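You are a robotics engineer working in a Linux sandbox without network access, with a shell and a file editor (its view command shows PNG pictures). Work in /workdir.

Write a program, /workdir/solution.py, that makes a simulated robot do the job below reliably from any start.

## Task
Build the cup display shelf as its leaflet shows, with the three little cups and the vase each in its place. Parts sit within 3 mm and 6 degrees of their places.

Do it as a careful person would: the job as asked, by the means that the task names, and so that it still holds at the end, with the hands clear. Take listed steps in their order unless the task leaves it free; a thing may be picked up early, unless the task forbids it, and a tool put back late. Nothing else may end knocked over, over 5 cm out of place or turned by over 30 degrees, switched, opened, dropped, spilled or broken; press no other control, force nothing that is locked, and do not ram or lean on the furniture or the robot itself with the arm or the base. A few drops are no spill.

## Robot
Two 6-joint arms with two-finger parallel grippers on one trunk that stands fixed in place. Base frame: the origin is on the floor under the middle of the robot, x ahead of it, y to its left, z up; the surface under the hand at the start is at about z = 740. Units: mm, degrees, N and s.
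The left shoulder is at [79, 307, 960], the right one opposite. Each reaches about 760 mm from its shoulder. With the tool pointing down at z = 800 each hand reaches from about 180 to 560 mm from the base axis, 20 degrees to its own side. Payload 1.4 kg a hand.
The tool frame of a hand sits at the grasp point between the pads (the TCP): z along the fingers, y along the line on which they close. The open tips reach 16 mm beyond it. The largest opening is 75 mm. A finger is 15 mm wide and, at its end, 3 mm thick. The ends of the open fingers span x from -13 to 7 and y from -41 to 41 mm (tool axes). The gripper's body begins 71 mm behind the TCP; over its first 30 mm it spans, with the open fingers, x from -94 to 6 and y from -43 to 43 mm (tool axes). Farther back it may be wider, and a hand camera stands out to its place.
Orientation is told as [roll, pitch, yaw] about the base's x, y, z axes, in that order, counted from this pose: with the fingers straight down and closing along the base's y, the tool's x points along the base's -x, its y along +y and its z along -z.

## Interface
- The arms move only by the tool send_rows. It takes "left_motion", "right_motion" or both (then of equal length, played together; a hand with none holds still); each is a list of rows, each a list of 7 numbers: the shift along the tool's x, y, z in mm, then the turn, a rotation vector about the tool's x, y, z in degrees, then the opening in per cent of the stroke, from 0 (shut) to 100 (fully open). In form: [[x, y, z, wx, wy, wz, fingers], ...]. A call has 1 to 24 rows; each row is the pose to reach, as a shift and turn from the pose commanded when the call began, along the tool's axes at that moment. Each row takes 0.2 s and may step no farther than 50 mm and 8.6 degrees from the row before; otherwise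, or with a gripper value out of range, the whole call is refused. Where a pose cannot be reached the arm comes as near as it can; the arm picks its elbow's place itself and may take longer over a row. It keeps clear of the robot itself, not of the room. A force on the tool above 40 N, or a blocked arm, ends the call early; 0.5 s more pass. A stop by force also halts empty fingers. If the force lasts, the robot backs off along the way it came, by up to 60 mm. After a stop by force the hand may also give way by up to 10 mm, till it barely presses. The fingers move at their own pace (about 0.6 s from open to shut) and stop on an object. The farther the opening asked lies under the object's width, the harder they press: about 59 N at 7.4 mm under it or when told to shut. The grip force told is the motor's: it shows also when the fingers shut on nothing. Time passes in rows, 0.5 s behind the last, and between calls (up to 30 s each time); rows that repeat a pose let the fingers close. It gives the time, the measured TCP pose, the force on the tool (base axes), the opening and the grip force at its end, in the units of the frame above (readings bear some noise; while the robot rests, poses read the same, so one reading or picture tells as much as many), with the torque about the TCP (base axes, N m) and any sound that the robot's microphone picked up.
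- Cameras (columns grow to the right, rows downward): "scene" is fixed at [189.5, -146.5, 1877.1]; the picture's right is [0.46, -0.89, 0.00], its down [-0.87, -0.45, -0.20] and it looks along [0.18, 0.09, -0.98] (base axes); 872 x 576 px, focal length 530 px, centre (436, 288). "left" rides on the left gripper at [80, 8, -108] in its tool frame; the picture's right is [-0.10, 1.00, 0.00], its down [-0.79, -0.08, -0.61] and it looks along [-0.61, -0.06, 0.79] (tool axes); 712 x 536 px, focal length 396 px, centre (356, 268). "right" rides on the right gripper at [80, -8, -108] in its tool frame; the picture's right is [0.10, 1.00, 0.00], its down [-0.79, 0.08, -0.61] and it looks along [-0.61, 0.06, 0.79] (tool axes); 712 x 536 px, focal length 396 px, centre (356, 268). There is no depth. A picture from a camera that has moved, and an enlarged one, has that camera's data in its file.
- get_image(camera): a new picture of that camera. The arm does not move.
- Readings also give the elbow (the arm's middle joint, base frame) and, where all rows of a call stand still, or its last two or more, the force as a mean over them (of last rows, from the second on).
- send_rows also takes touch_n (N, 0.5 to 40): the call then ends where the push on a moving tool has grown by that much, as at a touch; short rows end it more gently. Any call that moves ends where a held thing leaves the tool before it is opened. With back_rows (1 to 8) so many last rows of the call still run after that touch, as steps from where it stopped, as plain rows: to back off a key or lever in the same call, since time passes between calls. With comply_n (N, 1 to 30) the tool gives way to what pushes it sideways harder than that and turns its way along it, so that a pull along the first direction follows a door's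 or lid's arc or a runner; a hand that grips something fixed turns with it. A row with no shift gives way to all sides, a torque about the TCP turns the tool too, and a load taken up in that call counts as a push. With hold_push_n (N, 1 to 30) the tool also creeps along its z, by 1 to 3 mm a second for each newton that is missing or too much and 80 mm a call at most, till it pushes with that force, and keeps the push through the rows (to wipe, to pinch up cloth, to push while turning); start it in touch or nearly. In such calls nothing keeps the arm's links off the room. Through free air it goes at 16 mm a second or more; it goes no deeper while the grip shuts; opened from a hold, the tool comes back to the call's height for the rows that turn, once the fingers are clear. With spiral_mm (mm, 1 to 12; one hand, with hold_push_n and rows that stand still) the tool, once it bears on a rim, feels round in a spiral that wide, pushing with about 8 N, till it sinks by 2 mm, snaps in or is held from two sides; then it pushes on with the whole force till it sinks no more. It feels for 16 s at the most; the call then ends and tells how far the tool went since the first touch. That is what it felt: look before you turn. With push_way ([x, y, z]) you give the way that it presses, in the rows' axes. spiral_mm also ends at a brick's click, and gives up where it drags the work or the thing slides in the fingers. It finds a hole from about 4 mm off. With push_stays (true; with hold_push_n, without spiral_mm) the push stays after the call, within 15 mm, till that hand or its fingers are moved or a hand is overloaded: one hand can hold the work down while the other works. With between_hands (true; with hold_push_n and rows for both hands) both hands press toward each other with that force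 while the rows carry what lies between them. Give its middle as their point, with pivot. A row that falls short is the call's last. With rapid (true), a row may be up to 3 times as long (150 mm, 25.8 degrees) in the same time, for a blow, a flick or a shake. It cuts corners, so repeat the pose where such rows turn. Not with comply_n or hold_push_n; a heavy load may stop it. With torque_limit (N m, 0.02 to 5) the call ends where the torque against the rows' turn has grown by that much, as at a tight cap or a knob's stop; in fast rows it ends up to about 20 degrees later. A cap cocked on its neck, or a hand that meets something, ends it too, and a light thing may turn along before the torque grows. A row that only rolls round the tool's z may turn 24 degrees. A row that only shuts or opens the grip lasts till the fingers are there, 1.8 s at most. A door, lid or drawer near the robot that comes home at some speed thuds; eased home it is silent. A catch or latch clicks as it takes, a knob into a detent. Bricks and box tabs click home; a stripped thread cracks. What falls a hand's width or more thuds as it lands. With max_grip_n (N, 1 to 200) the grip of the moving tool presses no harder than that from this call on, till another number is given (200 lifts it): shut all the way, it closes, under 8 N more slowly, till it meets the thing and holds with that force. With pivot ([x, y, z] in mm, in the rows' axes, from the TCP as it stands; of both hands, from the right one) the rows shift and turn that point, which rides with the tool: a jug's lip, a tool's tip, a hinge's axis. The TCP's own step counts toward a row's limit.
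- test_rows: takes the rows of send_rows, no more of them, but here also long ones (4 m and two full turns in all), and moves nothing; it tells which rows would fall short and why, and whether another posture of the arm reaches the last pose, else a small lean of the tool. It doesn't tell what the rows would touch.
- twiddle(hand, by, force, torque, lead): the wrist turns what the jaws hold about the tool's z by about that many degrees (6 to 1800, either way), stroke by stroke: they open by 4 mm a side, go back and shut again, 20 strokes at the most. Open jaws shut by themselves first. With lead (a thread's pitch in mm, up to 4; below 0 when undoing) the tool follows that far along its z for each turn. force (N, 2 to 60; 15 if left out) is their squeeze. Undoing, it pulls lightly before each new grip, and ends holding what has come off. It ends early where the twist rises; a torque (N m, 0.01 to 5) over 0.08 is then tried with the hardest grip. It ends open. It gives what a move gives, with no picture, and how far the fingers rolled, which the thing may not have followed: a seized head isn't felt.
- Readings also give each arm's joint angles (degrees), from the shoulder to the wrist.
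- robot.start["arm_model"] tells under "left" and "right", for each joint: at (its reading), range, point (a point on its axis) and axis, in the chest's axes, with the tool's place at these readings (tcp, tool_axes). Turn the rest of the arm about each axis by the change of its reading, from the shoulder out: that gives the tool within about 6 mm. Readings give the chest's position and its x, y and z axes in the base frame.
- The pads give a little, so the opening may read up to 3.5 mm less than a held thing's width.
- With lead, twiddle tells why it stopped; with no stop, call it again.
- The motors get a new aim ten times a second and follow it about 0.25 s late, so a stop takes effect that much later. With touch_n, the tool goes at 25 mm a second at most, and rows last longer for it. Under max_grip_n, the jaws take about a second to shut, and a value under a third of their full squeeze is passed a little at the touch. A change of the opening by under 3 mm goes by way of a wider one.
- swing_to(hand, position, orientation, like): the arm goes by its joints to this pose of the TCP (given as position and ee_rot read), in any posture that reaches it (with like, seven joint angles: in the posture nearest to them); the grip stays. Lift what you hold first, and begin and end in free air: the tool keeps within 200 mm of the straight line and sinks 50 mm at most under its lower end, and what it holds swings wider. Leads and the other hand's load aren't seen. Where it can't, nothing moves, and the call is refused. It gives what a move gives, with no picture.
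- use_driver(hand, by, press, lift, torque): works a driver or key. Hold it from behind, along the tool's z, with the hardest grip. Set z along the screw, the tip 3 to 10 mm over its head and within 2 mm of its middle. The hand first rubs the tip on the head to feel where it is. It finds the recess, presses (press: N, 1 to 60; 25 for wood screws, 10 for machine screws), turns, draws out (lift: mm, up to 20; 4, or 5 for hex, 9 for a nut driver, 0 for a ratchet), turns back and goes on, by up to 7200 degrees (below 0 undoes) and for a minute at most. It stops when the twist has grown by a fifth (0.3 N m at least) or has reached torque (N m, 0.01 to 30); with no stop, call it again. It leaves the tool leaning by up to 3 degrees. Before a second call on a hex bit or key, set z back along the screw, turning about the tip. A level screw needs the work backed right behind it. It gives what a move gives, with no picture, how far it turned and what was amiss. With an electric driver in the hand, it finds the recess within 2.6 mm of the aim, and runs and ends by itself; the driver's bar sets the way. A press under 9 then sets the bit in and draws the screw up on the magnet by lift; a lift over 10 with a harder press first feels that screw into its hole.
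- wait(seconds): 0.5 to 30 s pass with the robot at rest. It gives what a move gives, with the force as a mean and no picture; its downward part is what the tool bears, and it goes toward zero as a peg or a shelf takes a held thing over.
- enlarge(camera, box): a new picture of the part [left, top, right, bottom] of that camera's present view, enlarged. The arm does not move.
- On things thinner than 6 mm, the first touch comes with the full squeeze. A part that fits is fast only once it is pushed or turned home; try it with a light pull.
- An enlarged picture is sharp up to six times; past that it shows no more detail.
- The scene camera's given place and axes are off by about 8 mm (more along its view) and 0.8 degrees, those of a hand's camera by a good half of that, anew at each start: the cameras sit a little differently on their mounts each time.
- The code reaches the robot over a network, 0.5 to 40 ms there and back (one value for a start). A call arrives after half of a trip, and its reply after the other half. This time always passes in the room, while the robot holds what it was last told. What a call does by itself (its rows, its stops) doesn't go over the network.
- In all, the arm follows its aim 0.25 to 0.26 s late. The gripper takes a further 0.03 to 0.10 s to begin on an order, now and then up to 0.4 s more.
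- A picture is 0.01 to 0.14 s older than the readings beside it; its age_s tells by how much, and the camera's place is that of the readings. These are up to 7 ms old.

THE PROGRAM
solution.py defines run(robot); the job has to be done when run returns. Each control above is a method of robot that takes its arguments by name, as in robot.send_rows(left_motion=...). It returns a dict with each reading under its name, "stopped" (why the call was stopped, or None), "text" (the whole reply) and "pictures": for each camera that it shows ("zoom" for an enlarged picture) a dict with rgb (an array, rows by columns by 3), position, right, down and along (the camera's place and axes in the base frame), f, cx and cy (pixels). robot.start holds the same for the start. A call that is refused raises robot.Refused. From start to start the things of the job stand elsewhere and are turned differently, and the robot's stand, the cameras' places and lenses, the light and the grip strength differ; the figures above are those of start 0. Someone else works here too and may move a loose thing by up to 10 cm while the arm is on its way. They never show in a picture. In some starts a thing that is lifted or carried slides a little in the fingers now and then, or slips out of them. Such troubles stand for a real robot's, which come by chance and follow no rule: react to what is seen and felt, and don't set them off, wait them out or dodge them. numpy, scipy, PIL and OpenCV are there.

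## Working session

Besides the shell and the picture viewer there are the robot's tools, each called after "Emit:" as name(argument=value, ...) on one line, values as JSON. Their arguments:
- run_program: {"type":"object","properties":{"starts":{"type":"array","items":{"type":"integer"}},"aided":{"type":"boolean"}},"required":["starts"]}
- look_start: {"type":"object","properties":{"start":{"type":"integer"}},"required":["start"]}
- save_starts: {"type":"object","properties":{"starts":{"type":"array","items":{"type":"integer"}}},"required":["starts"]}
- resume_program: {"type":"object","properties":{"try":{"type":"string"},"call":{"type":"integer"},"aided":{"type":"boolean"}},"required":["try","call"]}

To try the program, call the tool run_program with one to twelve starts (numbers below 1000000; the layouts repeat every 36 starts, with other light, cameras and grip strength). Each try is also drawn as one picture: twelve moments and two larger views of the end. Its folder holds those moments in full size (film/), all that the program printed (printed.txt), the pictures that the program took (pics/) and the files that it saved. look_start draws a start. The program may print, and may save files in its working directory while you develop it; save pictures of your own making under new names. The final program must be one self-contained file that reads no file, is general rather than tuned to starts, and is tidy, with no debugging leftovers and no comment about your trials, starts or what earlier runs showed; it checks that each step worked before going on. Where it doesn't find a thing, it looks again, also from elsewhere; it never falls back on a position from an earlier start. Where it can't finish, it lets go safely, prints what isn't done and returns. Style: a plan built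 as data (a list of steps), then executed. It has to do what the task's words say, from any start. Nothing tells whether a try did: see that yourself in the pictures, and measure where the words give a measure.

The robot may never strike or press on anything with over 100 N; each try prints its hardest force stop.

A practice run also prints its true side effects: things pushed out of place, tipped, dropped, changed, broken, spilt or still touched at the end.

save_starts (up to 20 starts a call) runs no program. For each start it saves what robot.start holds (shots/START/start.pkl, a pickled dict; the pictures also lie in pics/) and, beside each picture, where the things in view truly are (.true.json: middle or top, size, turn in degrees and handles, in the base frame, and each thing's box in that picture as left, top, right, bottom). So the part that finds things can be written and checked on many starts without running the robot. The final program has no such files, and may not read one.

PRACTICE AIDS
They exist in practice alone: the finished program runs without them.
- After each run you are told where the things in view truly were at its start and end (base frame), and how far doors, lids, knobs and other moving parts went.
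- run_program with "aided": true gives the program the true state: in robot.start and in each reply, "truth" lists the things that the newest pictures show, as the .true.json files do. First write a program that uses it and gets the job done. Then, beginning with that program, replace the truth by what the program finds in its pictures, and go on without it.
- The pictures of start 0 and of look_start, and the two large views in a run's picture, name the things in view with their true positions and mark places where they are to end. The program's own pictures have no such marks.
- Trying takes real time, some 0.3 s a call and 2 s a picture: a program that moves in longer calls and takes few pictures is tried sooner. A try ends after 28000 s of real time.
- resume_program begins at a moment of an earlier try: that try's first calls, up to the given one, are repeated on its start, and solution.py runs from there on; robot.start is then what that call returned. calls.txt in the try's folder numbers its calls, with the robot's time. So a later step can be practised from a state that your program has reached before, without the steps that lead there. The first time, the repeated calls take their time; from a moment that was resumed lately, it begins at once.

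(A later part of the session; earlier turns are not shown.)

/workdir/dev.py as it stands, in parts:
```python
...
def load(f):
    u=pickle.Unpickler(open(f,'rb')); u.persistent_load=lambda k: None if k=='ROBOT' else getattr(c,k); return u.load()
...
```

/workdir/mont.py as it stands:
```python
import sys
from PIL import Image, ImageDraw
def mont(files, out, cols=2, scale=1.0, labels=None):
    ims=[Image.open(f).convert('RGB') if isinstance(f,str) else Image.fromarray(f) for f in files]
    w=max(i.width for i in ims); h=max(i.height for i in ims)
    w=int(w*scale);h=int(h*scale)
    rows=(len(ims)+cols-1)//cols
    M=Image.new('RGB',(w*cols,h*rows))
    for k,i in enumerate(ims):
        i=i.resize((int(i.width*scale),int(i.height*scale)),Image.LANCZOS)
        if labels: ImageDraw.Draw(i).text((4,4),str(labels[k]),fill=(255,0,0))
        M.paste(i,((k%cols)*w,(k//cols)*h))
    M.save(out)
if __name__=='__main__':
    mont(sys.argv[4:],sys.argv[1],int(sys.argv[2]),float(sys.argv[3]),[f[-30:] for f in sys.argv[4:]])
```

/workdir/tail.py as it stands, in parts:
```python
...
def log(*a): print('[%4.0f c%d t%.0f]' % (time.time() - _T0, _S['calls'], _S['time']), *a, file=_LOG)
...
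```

Emit:
run_program(starts=[0,3,4,5,6,7])

```text
start 0: the program ran to its end; ended at 1152 s after 465 calls; force stops 0; side effects: none; picture: runs/015_start0/film.png
truly, at the start (base frame, mm): shelf plinth middle [469.0, -117.0, 751.0], turned -101.0 degrees; short upright middle [391.0, 254.0, 783.0], turned -69.0 degrees; short upright middle [409.0, 207.0, 783.0], turned -69.0 degrees; tall upright middle [466.0, 282.0, 817.0], turned -69.0 degrees; short upright middle [502.0, 189.0, 783.0], turned -69.0 degrees; tall upright middle [484.0, 236.0, 817.0], turned -69.0 degrees; short upright middle [519.0, 142.0, 783.0], turned -69.0 degrees; four-slot board middle [598.0, -53.0, 746.0], turned -93.0 degrees; three-slot board middle [322.0, -120.0, 746.0], turned -97.0 degrees; long top board middle [380.0, -438.0, 746.0], turned 84.0 degrees; end crest middle [454.0, 368.0, 760.0], turned 132.0 degrees; end crest middle [349.0, 30.0, 760.0], turned -123.0 degrees; thimble cup middle [286.0, -248.0, 756.0], turned -85.0 degrees; little vase middle [526.0, -457.0, 781.0], turned 121.0 degrees; thimble cup middle [604.0, -481.0, 756.0], turned 176.0 degrees; thimble cup middle [551.0, -343.0, 756.0], turned 178.0 degrees
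truly, at the end (base frame, mm): shelf plinth middle [469.0, -117.0, 751.0], turned -101.0 degrees; short upright middle [391.0, 254.0, 783.0], turned -69.0 degrees; short upright middle [465.0, -137.0, 789.0], turned -101.0 degrees; tall upright middle [447.0, -230.0, 823.0], turned -101.0 degrees; short upright middle [502.0, 189.0, 783.0], turned -69.0 degrees; tall upright middle [484.0, 236.0, 817.0], turned -69.0 degrees; short upright middle [491.0, -4.0, 789.0], turned -101.0 degrees; four-slot board middle [514.0, -402.0, 746.0], turned 179.0 degrees; three-slot board middle [322.0, -120.0, 746.0], turned -97.0 degrees; long top board middle [380.0, -438.0, 746.0], turned 84.0 degrees; end crest middle [454.0, 368.0, 760.0], turned 132.0 degrees; end crest middle [349.0, 30.0, 760.0], turned -123.0 degrees; thimble cup middle [478.0, -71.0, 778.0], turned -25.0 degrees; little vase middle [455.0, -183.0, 803.0], turned -63.0 degrees; thimble cup middle [604.0, -481.0, 756.0], turned 176.0 degrees; thimble cup middle [551.0, -343.0, 756.0], turned 178.0 degrees
vase: it does not lie as it did
vase: it has not stayed where it was put
vase: it is not to be seen
vase: it is not to be seen
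vase: it is not to be seen
CRASH

start 3: the program ran to its end; ended at 1808 s after 1039 calls; force stops 0; side effects: wc crest1 is still touched; picture: runs/015_start3/film.png
truly, at the start (base frame, mm): shelf plinth middle [381.0, 5.0, 751.0], turned -86.0 degrees; short upright middle [374.0, 362.0, 783.0], turned -87.0 degrees; short upright middle [377.0, 312.0, 783.0], turned -87.0 degrees; tall upright middle [454.0, 367.0, 817.0], turned -87.0 degrees; short upright middle [459.0, 267.0, 783.0], turned -87.0 degrees; tall upright middle [457.0, 317.0, 817.0], turned -87.0 degrees; short upright middle [462.0, 217.0, 783.0], turned -87.0 degrees; four-slot board middle [567.0, 155.0, 746.0], turned -84.0 degrees; three-slot board middle [530.0, -53.0, 746.0], turned -71.0 degrees; long top board middle [327.0, -277.0, 746.0], turned 113.0 degrees; end crest middle [507.0, 431.0, 760.0], turned 78.0 degrees; end crest middle [282.0, 316.0, 760.0], turned 179.0 degrees; thimble cup middle [543.0, -373.0, 756.0], turned 46.0 degrees; little vase middle [448.0, -403.0, 781.0], turned -37.0 degrees; thimble cup middle [271.0, -109.0, 756.0], turned 163.0 degrees; thimble cup middle [434.0, -226.0, 756.0], turned 91.0 degrees
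truly, at the end (base frame, mm): shelf plinth middle [381.0, 5.0, 751.0], turned -86.0 degrees; short upright middle [382.0, 11.0, 856.0], turned 94.0 degrees; short upright middle [386.0, -48.0, 924.0], turned -86.0 degrees; tall upright middle [376.0, 96.0, 890.0], turned -85.0 degrees; short upright middle [383.0, -14.0, 789.0], turned -86.0 degrees; tall upright middle [389.0, -109.0, 823.0], turned 94.0 degrees; short upright middle [374.0, 120.0, 789.0], turned -86.0 degrees; four-slot board middle [379.0, 54.0, 823.0], turned -86.0 degrees; three-slot board middle [386.0, -48.0, 890.0], turned -87.0 degrees; long top board middle [381.0, 24.0, 957.0], turned 94.0 degrees; end crest middle [374.0, 119.0, 972.0], turned 94.0 degrees; end crest middle [186.0, -498.0, 1026.0], turned -152.0 degrees; thimble cup middle [377.0, 53.0, 778.0], turned -25.0 degrees; little vase middle [386.0, -61.0, 803.0], turned 33.0 degrees; thimble cup middle [380.0, 53.0, 845.0], turned 174.0 degrees; thimble cup middle [371.0, 22.0, 979.0], turned 102.0 degrees
vase: it does not lie as it did
right crest: it does not go in
right crest: it does not go in
right crest: it does not go in
right crest: it does not go in
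right crest: it does not go in
right crest: it does not go in
right crest: it does not go in
right crest: it does not go in
right crest: it does not go in
Not done: right crest

start 4: the program ran to its end; ended at 292 s after 117 calls; force stops 0; side effects: none; picture: runs/015_start4/film.png
truly, at the start (base frame, mm): shelf plinth middle [469.0, -44.0, 751.0], turned -95.0 degrees; short upright middle [395.0, 349.0, 783.0], turned -91.0 degrees; short upright middle [395.0, 299.0, 783.0], turned -91.0 degrees; tall upright middle [475.0, 349.0, 817.0], turned -91.0 degrees; short upright middle [474.0, 249.0, 783.0], turned -91.0 degrees; tall upright middle [475.0, 299.0, 817.0], turned -91.0 degrees; short upright middle [474.0, 199.0, 783.0], turned -91.0 degrees; four-slot board middle [585.0, 80.0, 746.0], turned -90.0 degrees; three-slot board middle [340.0, -118.0, 746.0], turned 116.0 degrees; long top board middle [330.0, -338.0, 746.0], turned -91.0 degrees; end crest middle [567.0, 387.0, 760.0], turned -65.0 degrees; end crest middle [348.0, 32.0, 760.0], turned -74.0 degrees; thimble cup middle [502.0, -476.0, 756.0], turned 142.0 degrees; little vase middle [551.0, -371.0, 781.0], turned 96.0 degrees; thimble cup middle [604.0, -139.0, 756.0], turned 86.0 degrees; thimble cup middle [438.0, -395.0, 756.0], turned -25.0 degrees
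truly, at the end (base frame, mm): shelf plinth middle [469.0, -44.0, 751.0], turned -95.0 degrees; short upright middle [467.0, -64.0, 789.0], turned -94.0 degrees; short upright middle [395.0, 299.0, 783.0], turned -90.0 degrees; tall upright middle [460.0, -158.0, 823.0], turned -94.0 degrees; short upright middle [474.0, 249.0, 783.0], turned -90.0 degrees; tall upright middle [475.0, 299.0, 817.0], turned -90.0 degrees; short upright middle [478.0, 71.0, 789.0], turned -95.0 degrees; four-slot board middle [585.0, 80.0, 746.0], turned -90.0 degrees; three-slot board middle [340.0, -118.0, 746.0], turned 116.0 degrees; long top board middle [330.0, -338.0, 746.0], turned -91.0 degrees; end crest middle [567.0, 387.0, 760.0], turned -65.0 degrees; end crest middle [348.0, 32.0, 760.0], turned -74.0 degrees; thimble cup middle [502.0, -476.0, 756.0], turned 142.0 degrees; little vase middle [551.0, -371.0, 781.0], turned 96.0 degrees; thimble cup middle [604.0, -139.0, 756.0], turned 86.0 degrees; thimble cup middle [438.0, -395.0, 756.0], turned -25.0 degrees
green cup: no way to grip it
green cup: no way to grip it
green cup: no way to grip it
green cup: no way to grip it
green cup: no way to grip it
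green cup: no way to grip it
green cup: no way to grip it
green cup: no way to grip it
green cup: no way to grip it
Not done: green cup, vase, four-slot board, blue cup, tall left upright, second middle upright, three-slot board, top upright, top board, white cup, left crest, right crest

start 5: the program ran to its end; ended at 407 s after 182 calls; force stops 0; side effects: none; picture: runs/015_start5/film.png
truly, at the start (base frame, mm): shelf plinth middle [467.0, 37.0, 751.0], turned 121.0 degrees; short upright middle [485.0, 375.0, 783.0], turned -90.0 degrees; short upright middle [485.0, 325.0, 783.0], turned -90.0 degrees; tall upright middle [565.0, 375.0, 817.0], turned -90.0 degrees; short upright middle [565.0, 275.0, 783.0], turned -90.0 degrees; tall upright middle [565.0, 325.0, 817.0], turned -90.0 degrees; short upright middle [565.0, 225.0, 783.0], turned -90.0 degrees; four-slot board middle [650.0, 60.0, 746.0], turned -89.0 degrees; three-slot board middle [650.0, -127.0, 746.0], turned -87.0 degrees; long top board middle [436.0, -305.0, 746.0], turned 80.0 degrees; end crest middle [383.0, 253.0, 760.0], turned 51.0 degrees; end crest middle [528.0, 453.0, 760.0], turned -81.0 degrees; thimble cup middle [577.0, -164.0, 756.0], turned -99.0 degrees; little vase middle [640.0, -251.0, 781.0], turned 58.0 degrees; thimble cup middle [555.0, -486.0, 756.0], turned -84.0 degrees; thimble cup middle [578.0, -341.0, 756.0], turned 124.0 degrees
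truly, at the end (base frame, mm): shelf plinth middle [467.0, 37.0, 751.0], turned 121.0 degrees; short upright middle [485.0, 375.0, 783.0], turned -90.0 degrees; short upright middle [485.0, 325.0, 783.0], turned -90.0 degrees; tall upright middle [565.0, 375.0, 817.0], turned -90.0 degrees; short upright middle [527.0, -61.0, 789.0], turned 121.0 degrees; tall upright middle [408.0, 135.0, 823.0], turned -59.0 degrees; short upright middle [457.0, 54.0, 789.0], turned -59.0 degrees; four-slot board middle [650.0, 60.0, 746.0], turned -89.0 degrees; three-slot board middle [650.0, -127.0, 746.0], turned -87.0 degrees; long top board middle [436.0, -305.0, 746.0], turned 80.0 degrees; end crest middle [383.0, 253.0, 760.0], turned 51.0 degrees; end crest middle [528.0, 453.0, 760.0], turned -81.0 degrees; thimble cup middle [490.0, -4.0, 778.0], turned -77.0 degrees; little vase middle [432.0, 94.0, 803.0], turned 155.0 degrees; thimble cup middle [555.0, -486.0, 756.0], turned -84.0 degrees; thimble cup middle [578.0, -341.0, 756.0], turned 124.0 degrees
four-slot board: no way to grip it
four-slot board: no way to grip it
four-slot board: no way to grip it
four-slot board: no way to grip it
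four-slot board: no way to grip it
four-slot board: no way to grip it
four-slot board: no way to grip it
four-slot board: no way to grip it
four-slot board: no way to grip it
Not done: four-slot board, blue cup, tall left upright, second middle upright, three-slot board, top upright, top board, white cup, left crest, right crest

start 6: the program ran to its end; ended at 1365 s after 744 calls; force stops 0; side effects: wc crest0 is still touched; picture: runs/015_start6/film.png
truly, at the start (base frame, mm): shelf plinth middle [410.0, 0.0, 751.0], turned -90.0 degrees; short upright middle [304.0, 343.0, 783.0], turned -79.0 degrees; short upright middle [314.0, 294.0, 783.0], turned -79.0 degrees; tall upright middle [383.0, 358.0, 817.0], turned -79.0 degrees; short upright middle [402.0, 260.0, 783.0], turned -79.0 degrees; tall upright middle [392.0, 309.0, 817.0], turned -79.0 degrees; short upright middle [411.0, 211.0, 783.0], turned -79.0 degrees; four-slot board middle [532.0, 145.0, 746.0], turned -99.0 degrees; three-slot board middle [532.0, -266.0, 746.0], turned -106.0 degrees; long top board middle [266.0, -238.0, 746.0], turned -93.0 degrees; end crest middle [404.0, 464.0, 760.0], turned 62.0 degrees; end crest middle [515.0, 322.0, 760.0], turned -93.0 degrees; thimble cup middle [515.0, -109.0, 756.0], turned -155.0 degrees; little vase middle [385.0, -258.0, 781.0], turned 129.0 degrees; thimble cup middle [316.0, -426.0, 756.0], turned -40.0 degrees; thimble cup middle [299.0, -15.0, 756.0], turned 136.0 degrees
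truly, at the end (base frame, mm): shelf plinth middle [410.0, 0.0, 751.0], turned -90.0 degrees; short upright middle [411.0, -56.0, 923.0], turned 90.0 degrees; short upright middle [411.0, -21.0, 789.0], turned -90.0 degrees; tall upright middle [410.0, -116.0, 823.0], turned -90.0 degrees; short upright middle [411.0, 4.0, 856.0], turned -90.0 degrees; tall upright middle [411.0, 89.0, 890.0], turned -90.0 degrees; short upright middle [411.0, 114.0, 789.0], turned -90.0 degrees; four-slot board middle [411.0, 47.0, 823.0], turned -90.0 degrees; three-slot board middle [411.0, -56.0, 890.0], turned -90.0 degrees; long top board middle [411.0, 17.0, 957.0], turned -90.0 degrees; end crest middle [169.0, 519.0, 1029.0], turned 61.0 degrees; end crest middle [515.0, 322.0, 760.0], turned -93.0 degrees; thimble cup middle [410.0, 48.0, 778.0], turned -59.0 degrees; little vase middle [410.0, -68.0, 803.0], turned 133.0 degrees; thimble cup middle [412.0, 46.0, 845.0], turned 59.0 degrees; thimble cup middle [411.0, 17.0, 979.0], turned 116.0 degrees
left crest: it does not go home
left crest: it does not go home
left crest: it does not go home
left crest: it does not go home
left crest: it does not go home
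left crest: it does not go home
left crest: it does not go home
left crest: it does not go home
left crest: it does not go home
Not done: left crest, right crest

start 7: the program ran to its end; ended at 372 s after 148 calls; force stops 0; side effects: none; picture: runs/015_start7/film.png
truly, at the start (base frame, mm): shelf plinth middle [404.0, -81.0, 751.0], turned -87.0 degrees; short upright middle [504.0, 256.0, 783.0], turned -86.0 degrees; short upright middle [508.0, 206.0, 783.0], turned -86.0 degrees; tall upright middle [584.0, 262.0, 817.0], turned -86.0 degrees; short upright middle [591.0, 162.0, 783.0], turned -86.0 degrees; tall upright middle [588.0, 212.0, 817.0], turned -86.0 degrees; short upright middle [595.0, 113.0, 783.0], turned -86.0 degrees; four-slot board middle [585.0, -24.0, 746.0], turned -92.0 degrees; three-slot board middle [510.0, -202.0, 746.0], turned -90.0 degrees; long top board middle [357.0, -357.0, 746.0], turned -74.0 degrees; end crest middle [308.0, 34.0, 760.0], turned -5.0 degrees; end crest middle [418.0, 164.0, 760.0], turned -59.0 degrees; thimble cup middle [585.0, -329.0, 756.0], turned -17.0 degrees; little vase middle [593.0, -582.0, 781.0], turned 87.0 degrees; thimble cup middle [555.0, -451.0, 756.0], turned -58.0 degrees; slotted parts holder middle [550.0, 184.0, 748.0], turned -86.0 degrees
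truly, at the end (base frame, mm): shelf plinth middle [404.0, -81.0, 751.0], turned -87.0 degrees; short upright middle [406.0, -101.0, 789.0], turned -87.0 degrees; short upright middle [398.0, 34.0, 789.0], turned -87.0 degrees; tall upright middle [411.0, -196.0, 823.0], turned -87.0 degrees; short upright middle [591.0, 162.0, 783.0], turned -86.0 degrees; tall upright middle [588.0, 212.0, 817.0], turned -86.0 degrees; short upright middle [595.0, 113.0, 783.0], turned -86.0 degrees; four-slot board middle [475.0, -400.0, 746.0], turned -91.0 degrees; three-slot board middle [510.0, -202.0, 746.0], turned -90.0 degrees; long top board middle [357.0, -357.0, 746.0], turned -74.0 degrees; end crest middle [308.0, 34.0, 760.0], turned -5.0 degrees; end crest middle [418.0, 164.0, 760.0], turned -59.0 degrees; thimble cup middle [585.0, -329.0, 756.0], turned -17.0 degrees; little vase middle [593.0, -582.0, 781.0], turned 87.0 degrees; thimble cup middle [383.0, -549.0, 756.0], turned -104.0 degrees; thimble cup middle [555.0, -451.0, 756.0], turned -58.0 degrees
green cup: no way to grip it
green cup: no way to grip it
green cup: no way to grip it
green cup: no way to grip it
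green cup: no way to grip it
green cup: no way to grip it
green cup: no way to grip it
green cup: no way to grip it
green cup: no way to grip it
Not done: green cup, vase, four-slot board, blue cup, tall left upright, second middle upright, three-slot board, top upright, top board, white cup, left crest, right crest
```

```bash
cd /workdir; cat > lg.sh <<'EOF'
#!/bin/bash
# lg.sh run start "step pattern" nlines
sed -n "/===== $3/,\$p" runs/$1_start$2/log.txt | head -${4:-40} | tail -n +${5:-1} | sed -E 's/^\[ *[0-9]+ (c[0-9]+) t[0-9]+\]/\1/; s/ F \[[^]]*\]//; s/ +/ /g' | cut -c1-170
EOF
chmod +x lg.sh; for s in 3 6; do grep "=====" runs/015_start$s/log.txt | awk '{printf "%s %s | ", $1, $2}'; echo; done; ./lg.sh 015 6 "left crest" 42
```

```text
[ 94 | [ 117 | [ 198 | [ 248 | [ 333 | [ 465 | [ 640 | [ 703 | [ 776 | [ 859 | [ 940 | [ 995 | [1065 c382 | [1160 c422 | [1299 c476 | [1368 c507 | [2553 c1039 | 
[ 100 | [ 137 | [ 234 | [ 339 | [ 408 | [ 563 | [ 771 | [ 852 | [ 998 | [1071 c401 | [1142 c428 | [1210 c453 | [1351 c505 | [1407 c531 | [1469 c556 | [1918 c744 | 
c556 ===== left crest snapshot at call 556
c556 TRANSFER crest13 left w12 depth 30 tilt 20>20 [417. 458. 751.] -> [506. 425. 751.] station q [ 26. 36. 18. -62. -14. -53.] [ 15. 46. -1. -61. 6. 14.]
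c558 travel r x2 way 547 err [-0. 1. 2.2] 0.7deg dq [ 0.07 -0.64 0.07 -0.06 -0.01 -0.27] w65.0
c559 travel l x1 way 296 err [-1.8 -0.8 0. ] 0.4deg dq [-0.06 -0.19 0.25 0.17 0.24 0.11] w32.4
c560 look 162 left 6 good crest13(0.90 n107 s3.1 d0.1)
c561 slide l x1 way 35 err [-1. 1.3 0. ] 0.3deg dq [ 0.2 -0.12 0.19 -0.16 0.1 0.02] w32.4
c562 look 163 left 5 good crest13(0.82 n119 s2.0 d0.0)
c565 ease l x3 way 2 err [-0.4 0.8 0.5] 0.2deg dq [ 0.1 -0.2 0.2 -0.18 0.06 -0.03] w32.4
c566 slide l x1 free way 31 err [1. 0. 1.] 0.0deg dq [-0.06 -0.01 -0.28 0.25 0.01 0.09] w32.4
c566 ease l x0 free way 1 err [1. 0. 1.] 0.0deg dq [-0.06 -0.01 -0.28 0.25 0.01 0.09] w32.4
c567 jaws 0 w11.0 N 59.5
c568 slide l x1 free way 13 err [-0.3 -0.2 -0.1] 0.0deg dq [-0.01 -0.04 0.11 -0.05 -0.01 -0.01] w11.0
c569 slide l x1 free way 29 err [-1.4 -1.1 -0. ] 0.1deg dq [-0.06 -0.25 0.4 -0.06 0.01 0.03] w11.0
c570 look 164 left 6 good crest13(0.91 n107 s2.5 d1.9)
c571 travel l x1 way 98 err [ 2.7 -0.9 -0.2] 0.4deg dq [-0.21 0.27 -0.37 -0.21 0.04 -0. ] w11.0
c572 look 165 left 2 good crest13(0.86 n106 s1.0 d1.0)
c573 slide l x1 way 38 err [-0.2 0.3 -0.4] 0.2deg dq [-0. -0.08 0.29 -0.37 0.08 -0.13] w11.0
c573 ease l x1 way 38 err [-0.2 0.3 -0.4] 0.2deg dq [-0. -0.08 0.29 -0.37 0.08 -0.13] w11.0
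c574 look 166 left 2 good crest13(0.88 n106 s0.5 d0.7)
c575 slide l x1 free way 6 err [-0.5 0.6 3.6] 0.1deg dq [ 0.05 -0.53 0.04 0.44 0.08 -0.06] w11.0
c576 look 167 left 2 good crest13(0.85 n106 s0.2 d0.2)
c577 slide l x1 free way 6 err [-0. 0.3 6. ] 0.1deg dq [ 0.03 -0.78 -0.09 0.76 -0.01 -0.05] w11.0
c578 look 168 left 2 good crest13(0.85 n106 s0.1 d0.3)
c579 jaws 32 w32.0 N 0.1
c580 slide l x1 free way 65 err [ 1.1 -0.4 0.6] 0.1deg dq [-0.11 0.08 -0.25 0.09 0.1 0.16] w32.0
c581 look 169 left 2 good crest13(0.87 n109 s1.5 d0.9)
c581 TRANSFER crest13 left w56 depth 25 tilt 40>40 [506. 426. 751.] -> [425. 107. 963.] GOAL q [ 35. 62. -13. -42. -38. 86.] [ -6. 21. 6. -29. -39. 99.]
c583 travel l x2 way 60 err [-1.5 -0.4 -1.6] 0.5deg dq [-0.01 0.03 0.15 0.17 0.41 0.01] w74.9
c584 look 170 left 2 good crest13(0.83 n116 s1.2 d0.1)
c585 slide l x1 way 33 err [-0.3 0.8 0.3] 0.4deg dq [ 0.02 -0.16 -0.01 0.09 0.4 0.07] w74.9
c586 look 171 left 2 good crest13(0.84 n133 s1.6 d0.1)
c586 ease l x0 way 1 err [-0.2 0.8 0.5] 0.6deg dq [-0.03 -0.35 0.19 -0.06 0.57 0.31] F None w74.9
c587 slide l x1 free way 26 err [-0.5 0.2 -0.5] 0.4deg dq [-0.02 -0.26 0.42 -0.35 0.35 0.24] w74.9
c587 ease l x0 free way 1 err [-0.5 0.2 -0.5] 0.4deg dq [-0.02 -0.26 0.42 -0.35 0.35 0.24] w74.9
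c588 jaws 0 w54.7 N 60.3
c589 slide l x1 free way 13 err [-0.6 -0.9 -1.7] 0.3deg dq [-0.04 0.25 -0.03 0.1 -0.02 0.02] w54.7
c590 slide l x1 free way 31 err [-0.8 -0.1 -0.4] 0.2deg dq [ 0.05 0.05 0.03 0.17 -0.02 -0.01] w54.7
c591 look 172 left 3 good crest13(0.80 n138 s0.4 d0.6)
c593 travel l x2 way 389 err [0.5 0.1 0.4] 0.3deg dq [ 0.09 0.17 -0.18 0.12 -0.29 -0.17] w54.7
c594 look 173 left 7 good crest13(0.78 n140 s0.5 d0.3)
c595 slide l x1 way 27 err [ 1. -1. 0.8] 0.3deg dq [-0.18 -0.12 -0.07 -0.3 0.15 0.56] w54.7
c596 ease l x2 way 27 err [ 0.1 -0.4 -0.4] 0.2deg dq [-0.12 0.03 -0.06 -0.03 0.21 0.04] w54.7
```

```bash
cd /workdir && ./lg.sh 015 6 "left crest" 58 43 | sed -E 's/dq \[[^]]*\]//'; grep "^.*end " runs/015_start6/log.txt | cut -c18-120 | grep True.True; ./lg.sh 015 3 "right crest" 400 | sed -E 's/dq \[[^]]*\]//' | grep -B16 -m1 SETBACK; grep TRANSFER runs/015_start3/log.txt | tail -1
```

```text
c597 look 174 left 7 good crest13(0.79 n140 s0.6 d0.4)
c598 slide l x1 free way 10 err [ 0.2 -0.5 0.2] 0.1deg  w54.7
c599 slide l x1 free way 8 err [ 0.4 -2.4 6.1] 1.0deg  w54.7
c600 look 175 left 5 good !plinth0(0.47 n34 s4.1 d1.3) !four2(0.93 n43 s6.0 d1.3) crest13(0.77 n139 s0.8 d1.3)
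c601 slide l x1 free way 9 err [ 0.1 -2.9 8.8] 1.5deg  w54.7
c602 look 176 left 4 good !plinth0(0.31 n35 s0.3 d0.9) !holder1(0.41 n66 s3.9 d0.0) !four2(0.14 n44 s0.4 d0.9) crest13(0.78 n138 s0.3 d2.4)
c603 slide l x1 free way 12 err [ 0.5 -3.3 11.4] 2.3deg  w54.7
c604 look 177 left 3 good !plinth0(0.74 n39 s4.1 d0.2) !holder1(0.27 n56 s1.0 d0.0) !four2(0.45 n65 s4.8 d0.2) top4(0.96 n217 s2.2 d3.4) !tall7(0.12 n43 s0.5 d0.2) crest1
c605 slide l x1 free way 13 err [-1.2 -0.2 0.2] 0.1deg  w54.7
c606 slide l x1 free way 25 err [-0.5 -0.2 1.1] 0.1deg  w54.7
c606 SETBACK left crest it does not go home
c606 TRANSFER crest13 left w56 depth 25 tilt 42>39 [ 426. 101. 1006.] -> [426. 101. 963.] GOAL q [ -7. 19. 0. -22. -40. 100.] [ -8. 22. 5. -28. -38. 101.]
c607 travel l x1 way 1 err [-0.7 0.1 -0.9] 0.3deg  w54.7
c608 look 178 left 7 good top4(0.97 n234 s2.3 d5.3) crest13(0.68 n139 s0.4 d2.0) cup14(0.98 n125 s1.9 d4.5)
c609 slide l x1 way 26 err [ 0.7 -0.6 0.7] 0.1deg  w54.7
c613 ease l x5 way 26 err [ 0.8 -0.3 0.8] 0.1deg  w54.7
 end four2 True True [426.8  43.7 822.6] [-69.8  -4.7  76.6]
 end three3 True True [433.8 -81.4 890.4] [ 55.5   0.  144.4]
 end top4 True True [427.2   2.1 955.8] [-28.1  -5.  209.8]
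 end vase5 True True [434.3 -94.5 803.4] [68.5  0.2 22.4]
 end tall6 True True [ 435.3 -141.2  823.4] [115.2   0.3  22.4]
 end tall7 True True [426.3  72.9 892.5] [-95.9  -4.6  91.7]
 end short8 True True [434.  -81.  924.1] [ 54.9   0.3 156.6]
 end short9 True True [433.5 -46.  790. ] [20.1  0.5 22.5]
 end short10 True True [433.1 -21.3 856.9] [-4.8  0.6 89.5]
 end short11 True True [430.2  88.5 789.9] [-114.6    0.    22.5]
 end cup14 True True [427.3   3.2 979.6] [-29.   -4.7 223.6]
 end cup15 True True [432.7  21.1 845.1] [-47.    1.2  89.2]
 end cup16 True True [431.5  22.  778.2] [-47.9  -0.   22.3]
c581 slide r x1 way 6 err [-0.4 -0.3 -0.3] 0.1deg  w11.0
c581 ease r x1 way 6 err [-0.4 -0.3 -0.3] 0.1deg  w11.0
c582 look 164 right 9 good crest13(0.78 n108 s0.3 d0.3)
c583 ease r x1 way 1 err [-0.4 -0. -0.5] 0.3deg  w11.0
c584 look 165 right 9 good crest13(0.79 n108 s0.3 d0.1)
c585 slide r x1 free way 10 err [2.8 1.7 7.2] 1.1deg  w11.0
c586 slide r x1 free way 9 err [3.9 3.2 8.3] 1.6deg  w11.0
c587 slide r x1 way 7 err [ 0.1 -0.2 -0.1] 0.2deg  w11.0
c587 ease r x1 way 7 err [ 0.1 -0.2 -0.1] 0.2deg  w11.0
c588 look 166 right 8 good crest13(0.78 n108 s0.3 d0.8)
c589 ease r x1 way 1 err [-0.2 -0.2 -0.3] 0.1deg  w11.0
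c590 look 167 right 8 good crest13(0.77 n108 s0.5 d0.3)
c591 slide r x1 free way 11 err [3.9 2.3 7.3] 1.4deg  w11.0
c592 slide r x1 free way 10 err [6.6 3.1 8.6] 2.2deg  w11.0
c593 slide r x1 free way 13 err [ 0.1 0.1 -0.3] 0.2deg  w11.0
c594 slide r x1 free way 18 err [-0.6 -0.6 -0.6] 0.3deg  w11.0
c594 SETBACK right crest it does not go in
[2415 c973 t1709] TRANSFER crest13 right w12 depth 30 tilt 45>43 [ 392.  -67. 1004.] -> [389. -68. 960.] GOAL q [ 44.   2.  10. -52. -27. -28.] [ 44.   3.  18. -59. -27. -28.]
```

View /workdir/runs/015_start6/looks/176.jpg

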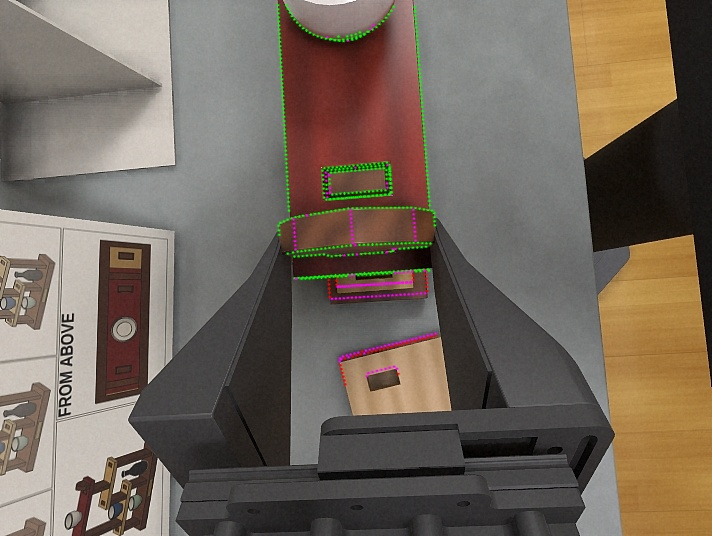

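```bash
cd /workdir && python - <<'EOF'
import cv2
a=cv2.imread('runs/015_start3/looks/165.jpg'); b=cv2.imread('runs/015_start3/looks/165.png')
import numpy as np
c=lambda i: cv2.resize(i[120:360,200:520],None,fx=2.2,fy=2.2,interpolation=cv2.INTER_CUBIC)
cv2.imwrite('m.png',np.hstack([c(a),c(b)]))
EOF
for s in 0 3 4 5 6 7; do echo -n "$s: "; grep -m1 -o "+plinth0\[[^]]*\]" runs/015_start$s/log.txt | tr '\n' ' '; grep "end plinth" runs/015_start$s/log.txt | cut -c18-; done; grep "^.*end " runs/015_start3/log.txt | cut -c18-120 | grep -E "top|crest|cup|tall|three"
```

```text
0: +plinth0[ 455 -118  740]  end plinth0 True False [ 458.7 -116.   750.8] 
3: +plinth0[376  10 740] ] end plinth0 True False [374.6   9.9 751. ] 
4: +plinth0[473 -41 740] end plinth0 True False [468.3 -43.2 750.9] 
5: +plinth0[454  47 740] end plinth0 True False [464.8  50.1 751. ] 
6: +plinth0[423  -7 740]  end plinth0 True False [432.6 -26.  751. ] 
7: +plinth0[401 -78 740] end plinth0 True False [414.5 -81.  751. ] 
] end three3 True True [380.4 -45.6 890.3] [ 55.8   1.2 144.3]
] end top4 True True [382.1  27.1 954.3] [-16.5   8.9 208.3]
] end tall6 True True [368.5  99.2 890.5] [-89.5   1.   89.5]
] end tall7 True True [ 384.8 -105.3  823.3] [115.4   1.   22.3]
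] end crest12 True True [366.9 122.5 972.6] [-112.8    1.3  223.1]
] end crest13 True False [ 187.3 -496.9 1026.5] 
] end cup14 True True [369.3  57.9 778.3] [-48.2  -1.3  22.4]
] end cup15 True True [374.6  58.  845. ] [-47.1   3.5  89.1]
] end cup16 True True [367.7  24.9 979.8] [-15.6  -5.6 223.9]
```

View /workdir/m.png

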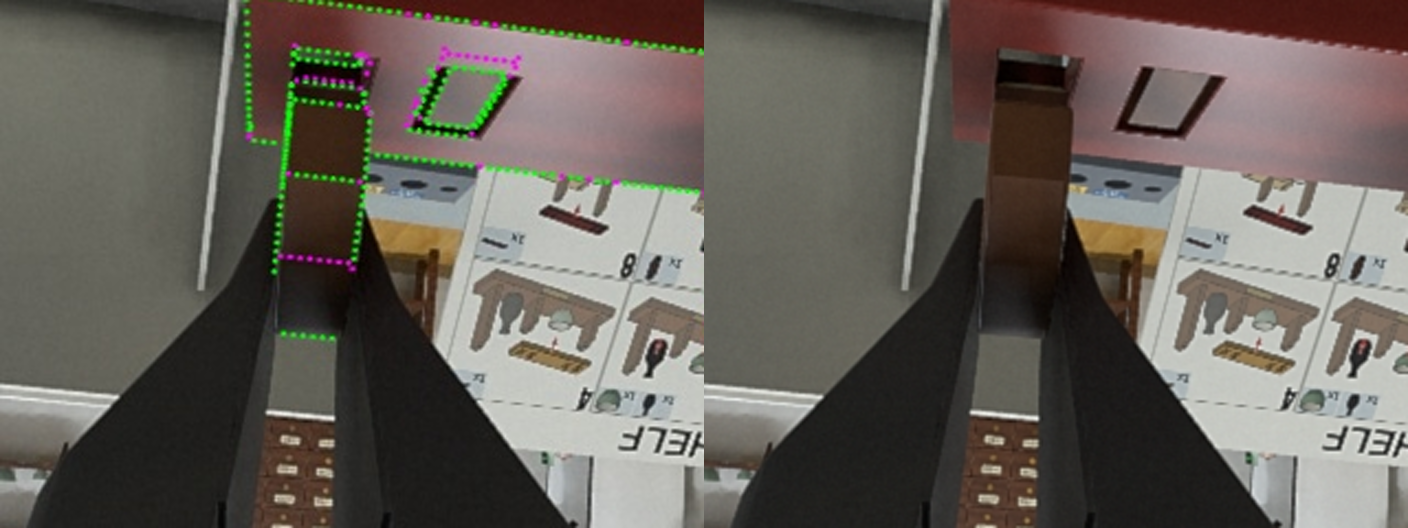

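```bash
cd /workdir && ./lg.sh 015 3 "top board" 400 | grep -E "look|TRANSFER|=====|SETBACK|jaws" | head -58 | cut -c1-150
```

```text
c382 ===== top board snapshot at call 382
c382 TRANSFER top4 left w56 depth 20 tilt 40>40 [ 325. -274. 740.] -> [374. 27. 951.] GOAL q [-65. 63. -25. -82. -4. -3.] [-30. 11. 9. -49. -35. -50.]
c385 look 112 left 2 good top4(0.98 n414 s1.1 d0.0)
c387 look 113 left 2 good top4(0.97 n468 s0.9 d0.0)
c394 jaws 0 w55.0 N 54.7
c397 look 114 left 2 good top4(0.83 n553 s0.2 d0.9)
c400 look 115 left 1 good !top4(0.82 n554 s0.8 d0.5)
c406 look 116 left 0 good !top4(0.83 n553 s1.0 d0.0)
c411 look 117 left 0 good !top4(0.83 n552 s0.9 d0.0)
c416 look 118 left 0 good !top4(0.83 n552 s0.9 d0.0)
c419 look 119 left 1 good !top4(0.82 n552 s0.7 d1.1)
c420 jaws 75 w75.0 N 0.1
c422 look 120 left 2 good top4(0.95 n350 s1.3 d0.2)
c422 ===== white cup snapshot at call 422
c422 TRANSFER cup16 left w45 depth 40 tilt 50>50 [ 431. -222. 740.] -> [374. 27. 963.] GOAL q [-60. 67. -31. -85. 22. 22.] [-50. 2. 20. -68. 27. 27.]
c425 look 121 left 3 good cup16(0.72 n125 s0.4 d0.0)
c427 look 122 left 1 good cup16(0.77 n144 s0.7 d0.0)
c432 jaws 0 w44.6 N 17.2
c434 look 123 left 1 good cup16(0.87 n141 s2.7 d3.4)
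c437 look 124 left 4 good !cup16(0.87 n143 s0.9 d0.7)
c442 look 125 left 5 good !tall7(0.88 n41 s1.6 d0.1) !short8(0.71 n35 s0.2 d0.1) cup16(0.78 n141 s0.7 d0.5)
c444 look 126 left 5 good !short8(0.71 n41 s0.3 d0.1) !cup16(0.86 n141 s0.3 d0.8)
c446 look 127 left 5 good !short8(0.72 n39 s0.4 d0.3) !cup16(0.86 n142 s0.3 d0.8)
c448 look 128 left 6 good !short8(0.63 n35 s0.3 d0.7) cup16(0.90 n144 s1.2 d2.0)
c449 jaws 65 w64.6 N 0.1
c451 look 129 left 5 good tall7(0.97 n35 s2.6 d3.3) !cup16(0.72 n123 s4.0 d0.3)
c453 look 130 left 12 good tall7(0.77 n61 s3.5 d4.6) !short8(0.84 n43 s1.1 d0.9) cup16(0.96 n105 s3.9 d3.2)
c453 TRANSFER cup16 left w45 depth 30 tilt 30>30 [379. 24. 963.] -> [375. 27. 963.] GOAL q [-41. 14. -1. -45. -3. -1.] [-41. 12. -0. -46. -3. -1.]
c455 look 131 left 7 good !short8(0.66 n29 s0.6 d0.1) cup16(0.85 n131 s1.2 d0.1)
c457 look 132 left 7 good !short8(0.68 n56 s2.4 d0.0) cup16(0.88 n153 s1.8 d0.1)
c461 jaws 0 w43.5 N 16.5
c463 look 133 left 6 good cup16(0.88 n146 s0.5 d1.6)
c465 look 134 left 6 good !short8(0.75 n20 s0.8 d0.1) cup16(0.82 n147 s0.2 d1.1)
c471 look 135 left 9 good !tall6(0.84 n98 s1.5 d0.2) short8(0.83 n70 s2.0 d3.2) !cup16(0.84 n147 s0.4 d0.6)
c473 look 136 left 8 good !four2(0.85 n20 s0.4 d0.2) !tall6(0.84 n99 s0.9 d0.2) !cup16(0.82 n147 s0.3 d0.2)
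c474 jaws 65 w65.4 N 0.1
c476 look 137 left 7 good !short8(0.87 n31 s0.6 d0.2) cup16(0.90 n131 s0.7 d0.6)
c476 ===== left crest snapshot at call 476
c476 TRANSFER crest12 left w12 depth 30 tilt 20>20 [494. 437. 751.] -> [367. 122. 963.] GOAL q [ 18. 44. 2. -67. -11. -30.] [-32. 10. 2. -31. 9. 33.]
c479 look 138 left 2 good crest12(0.81 n110 s0.8 d0.0)
c481 look 139 left 2 good crest12(0.78 n120 s1.4 d0.0)
c485 jaws 0 w11.0 N 54.6
c488 look 140 left 2 good crest12(0.89 n108 s2.2 d1.4)
c491 look 141 left 10 good crest12(0.85 n109 s0.8 d0.4)
c497 look 142 left 10 good !vase5(0.75 n24 s0.9 d0.1) crest12(0.80 n109 s1.8 d0.4)
c500 look 143 left 11 good crest12(0.80 n101 s1.4 d0.8)
c502 look 144 left 11 good crest12(0.80 n101 s0.9 d0.6)
c504 look 145 left 11 good crest12(0.82 n101 s0.5 d0.8)
c505 jaws 32 w32.0 N 0.1
c507 look 146 left 11 good !vase5(0.68 n22 s0.9 d0.2) crest12(0.74 n104 s1.4 d0.1)
c507 ===== right crest snapshot at call 507
c507 TRANSFER crest13 left w12 depth 30 tilt 0>0 [271. 319. 751.] -> [266. -70. 751.] station q [ 16. 11. 57. -71. -1. 71.] [-64. 52. -15. -41. -3. -2
c510 look 147 left 2 good crest13(0.89 n116 s0.9 d0.1)
c512 look 148 left 2 good crest13(0.84 n136 s0.6 d0.0)
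c515 jaws 0 w11.0 N 54.9
c518 look 149 left 2 good crest13(0.84 n100 s1.9 d0.7)
c522 look 150 left 4 good !vase5(0.79 n61 s0.3 d0.1) crest13(0.87 n100 s0.5 d0.3)
c528 look 151 left 5 good crest13(0.87 n99 s0.8 d0.8)
```

```bash
cd /workdir && python mont.py m.png 3 0.75 runs/015_start3/looks/{116,120,125,129,130,135}.jpg; ./lg.sh 015 3 "white cup" 30 12 | sed -E 's/dq \[[^]]*\]//' | grep -v look
```

```text
c436 travel l x2 way 337 err [ 0.4 -0.1 2.2] 0.3deg  w44.6
c438 slide l x1 way 40 err [-0.7 -1.2 0.1] 0.2deg  w44.6
c441 ease l x4 way 40 err [ 0.2 -0. 0.3] 0.2deg  w44.6
c443 slide l x1 free way 7 err [ 0.3 -2.5 3.4] 0.4deg  w44.6
c445 slide l x1 free way 6 err [ 1.8 -1.3 6.2] 0.9deg  w44.6
c447 slide l x1 free way 9 err [ 2.4 -3.1 8.7] 1.6deg  w44.6
c449 jaws 65 w64.6 N 0.1
c450 slide l x1 free way 75 err [0. 0.9 1.3] 0.4deg  w64.6
c452 travel l x1 way 53 err [-0.2 0.3 0.6] 0.2deg  w74.6
c453 TRANSFER cup16 left w45 depth 30 tilt 30>30 [379. 24. 963.] -> [375. 27. 963.] GOAL q [-41. 14. -1. -45. -3. -1.] [-41. 12. -0. -46. -3. -1.]
c454 travel l x1 way 39 err [0.3 0.3 2.3] 0.6deg  w64.6
```

View /workdir/m.png

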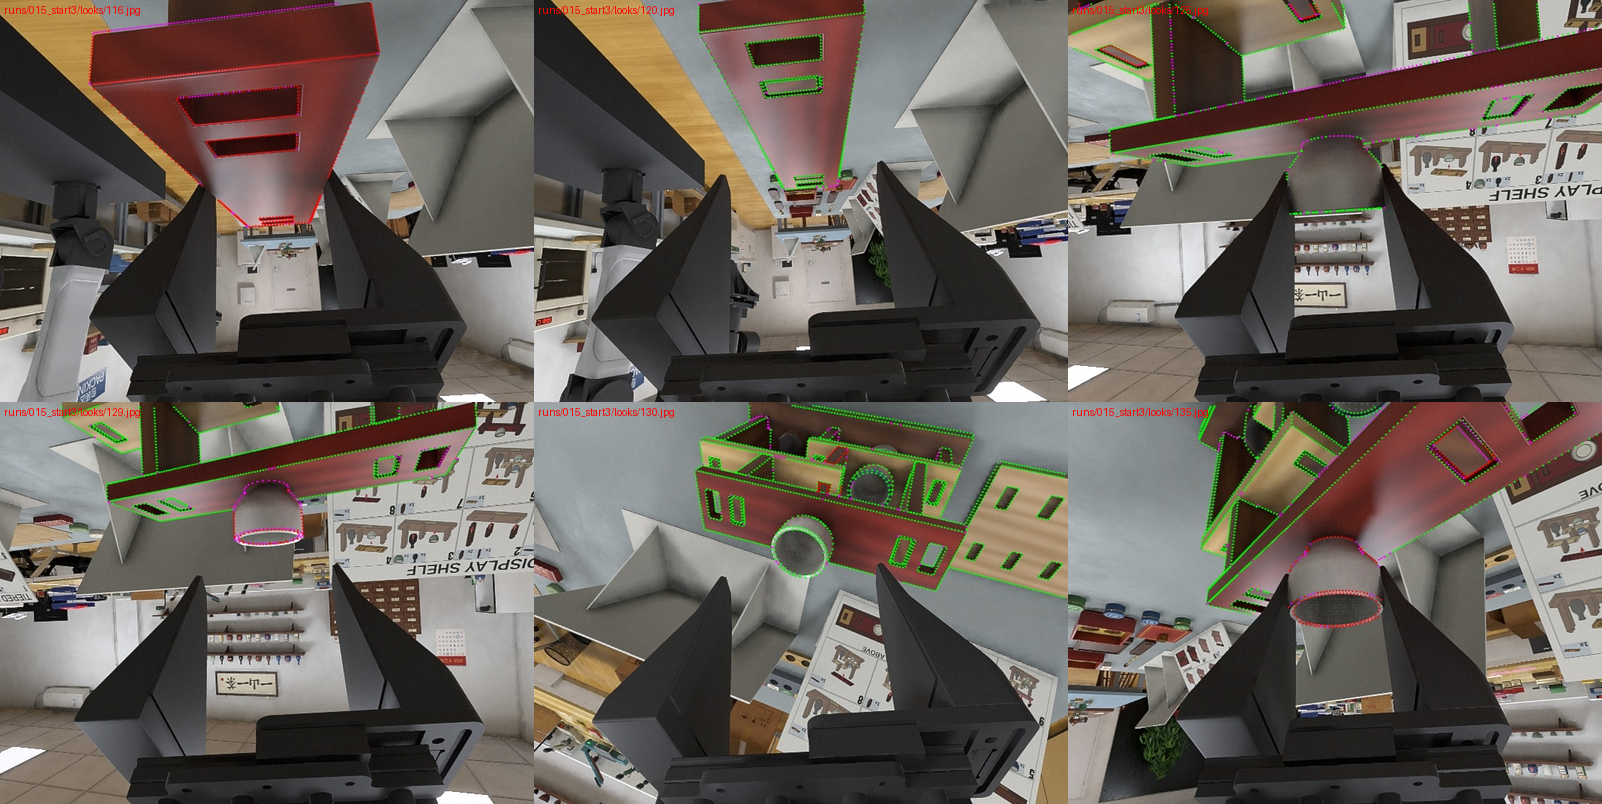

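```bash
cd /workdir && ./lg.sh 015 3 "right crest" 60 22 | sed -E 's/dq \[[^]]*\]//' | grep -v " ease " | cut -c1-200; python mont.py m.png 2 0.9 runs/015_start3/looks/{156,157}.jpg
```

```text
c532 slide l x1 free way 65 err [ 0.2 0.2 -1.7] 0.2deg  w32.2
c533 look 153 left 6 good !vase5(0.77 n86 s1.0 d0.3) crest13(0.87 n115 s1.7 d0.9)
c533 TRANSFER crest13 right w12 depth 30 tilt 40>40 [267. -70. 752.] -> [382. -69. 963.] GOAL q [ 38. 16. 57. -103. 31. 48.] [ 43. 4. 14. -54. -24. -30.]
c535 travel l x2 way 602 err [-0.6 -0.5 0.9] 0.3deg  w32.2
c537 travel r x2 way 440 err [ 0.4 -0.2 0.9] 0.2deg  w31.7
c538 look 154 right 8 good crest13(0.94 n101 s2.8 d0.7)
c539 slide r x1 way 36 err [ 0.8 -0.4 0.5] 0.3deg  w31.7
c540 look 155 right 8 good crest13(0.88 n113 s2.2 d0.1) !cup14(0.55 n33 s2.4 d0.2)
c542 slide r x1 free way 30 err [-0. 1. 0.6] 0.1deg  w31.7
c543 jaws 0 w11.0 N 54.8
c544 slide r x1 free way 13 err [ 1.1 0.7 -0.7] 0.2deg  w11.0
c545 slide r x1 free way 30 err [ 0. -0.2 -1. ] 0.1deg  w11.0
c546 look 156 right 10 good crest13(0.78 n109 s1.9 d1.4) !cup14(0.65 n52 s0.9 d0.3)
c548 travel r x2 way 239 err [-0.1 1.8 -1.1] 0.4deg  w11.0
c549 look 157 right 5 good !top4(0.69 n387 s1.5 d0.0) crest13(0.76 n107 s1.1 d2.3)
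c550 slide r x1 way 26 err [ 1.1 -0.1 -1.7] 0.2deg  w11.0
c552 look 158 right 9 good top4(0.89 n340 s1.4 d6.6) crest13(0.79 n107 s0.6 d0.5)
c553 slide r x1 way 5 err [-1.2 1.6 1.2] 0.6deg  w11.0
c557 look 159 right 9 good crest13(0.79 n107 s0.8 d0.8)
c558 slide r x1 free way 10 err [4.3 0.9 6.7] 1.4deg  w11.0
c559 slide r x1 free way 9 err [3.9 1.9 8.4] 1.5deg  w11.0
c560 slide r x1 way 6 err [-0.6 -0.3 -1.6] 0.2deg  w11.0
c562 look 160 right 8 good !top4(0.86 n311 s3.6 d0.2) crest13(0.79 n108 s0.5 d0.7)
c563 slide r x1 free way 10 err [3.6 0.9 6.6] 1.3deg  w11.0
c564 slide r x1 free way 9 err [5.8 2.8 8.1] 2.1deg  w11.0
c565 slide r x1 way 7 err [ 0.6 -0.5 -1.1] 0.0deg  w11.0
c567 look 161 right 9 good crest13(0.81 n108 s0.3 d0.5)
c571 look 162 right 9 good crest13(0.84 n107 s0.2 d0.1)
c572 slide r x1 free way 11 err [4.9 2.6 6.8] 1.8deg  w11.0
c573 slide r x1 free way 10 err [5.1 2.2 8.1] 1.8deg  w11.0
c574 slide r x1 way 7 err [ 0.1 0.4 -1.7] 0.3deg  w11.0
```

View /workdir/m.png

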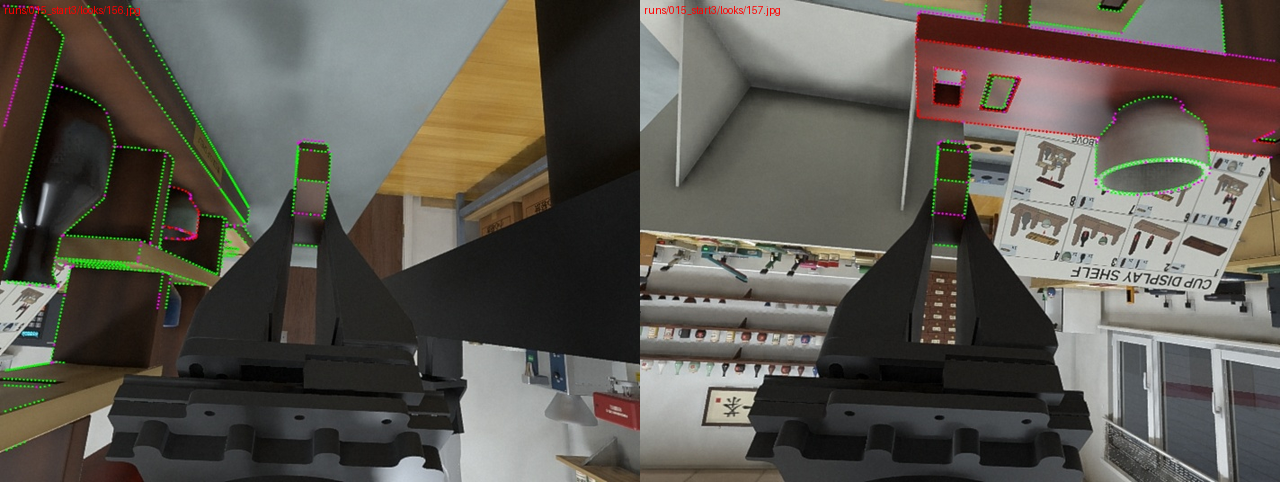

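```bash
cd /workdir && python - <<'EOF'
import cv2,numpy as np
def c(f,x,y,w=200,h=130,k=3.5):
    return cv2.resize(cv2.imread(f)[y:y+h,x:x+w],None,fx=k,fy=k,interpolation=cv2.INTER_CUBIC)
g=lambda i:(255*(i/255.)**0.6).astype(np.uint8)
r='runs/015_start3/looks/'
cv2.imwrite('m.png',np.vstack([np.hstack([c(r+'157.jpg',290,0),g(c(r+'157.png',290,0))]),np.hstack([c(r+'116.jpg',110,0),g(c(r+'116.png',110,0))])]))
EOF
grep -A8 "long top" shots/3/pics/*scene*.true.json | head -20 | tr -d '\n' | cut -c1-400; python - <<'EOF'
import json,glob
for t in json.load(open(glob.glob('/workdir/shots/3/pics/*scene*.true.json')[0])):
    if isinstance(t,dict) and 'board' in str(t): print(t)
EOF
```

```text
{"time_s": 0.0, "things": [{"name": "shelf plinth", "centre": [381.0, 5.0, 751.0], "size": [280.0, 88.0, 22.0], "yaw": -86.0, "tilt": 0, "foot_top_z": [740.0, 762.0], "box": [380, 279, 532, 335]}, {"name": "short upright", "centre": [374.0, 362.0, 783.0], "size": [12.0, 56.0, 77.0], "yaw": -87.0, "tilt": 0, "foot_top_z": [745.0, 822.0], "box": [257, 264, 274, 301]}, {"name": "short upright", "cent
```

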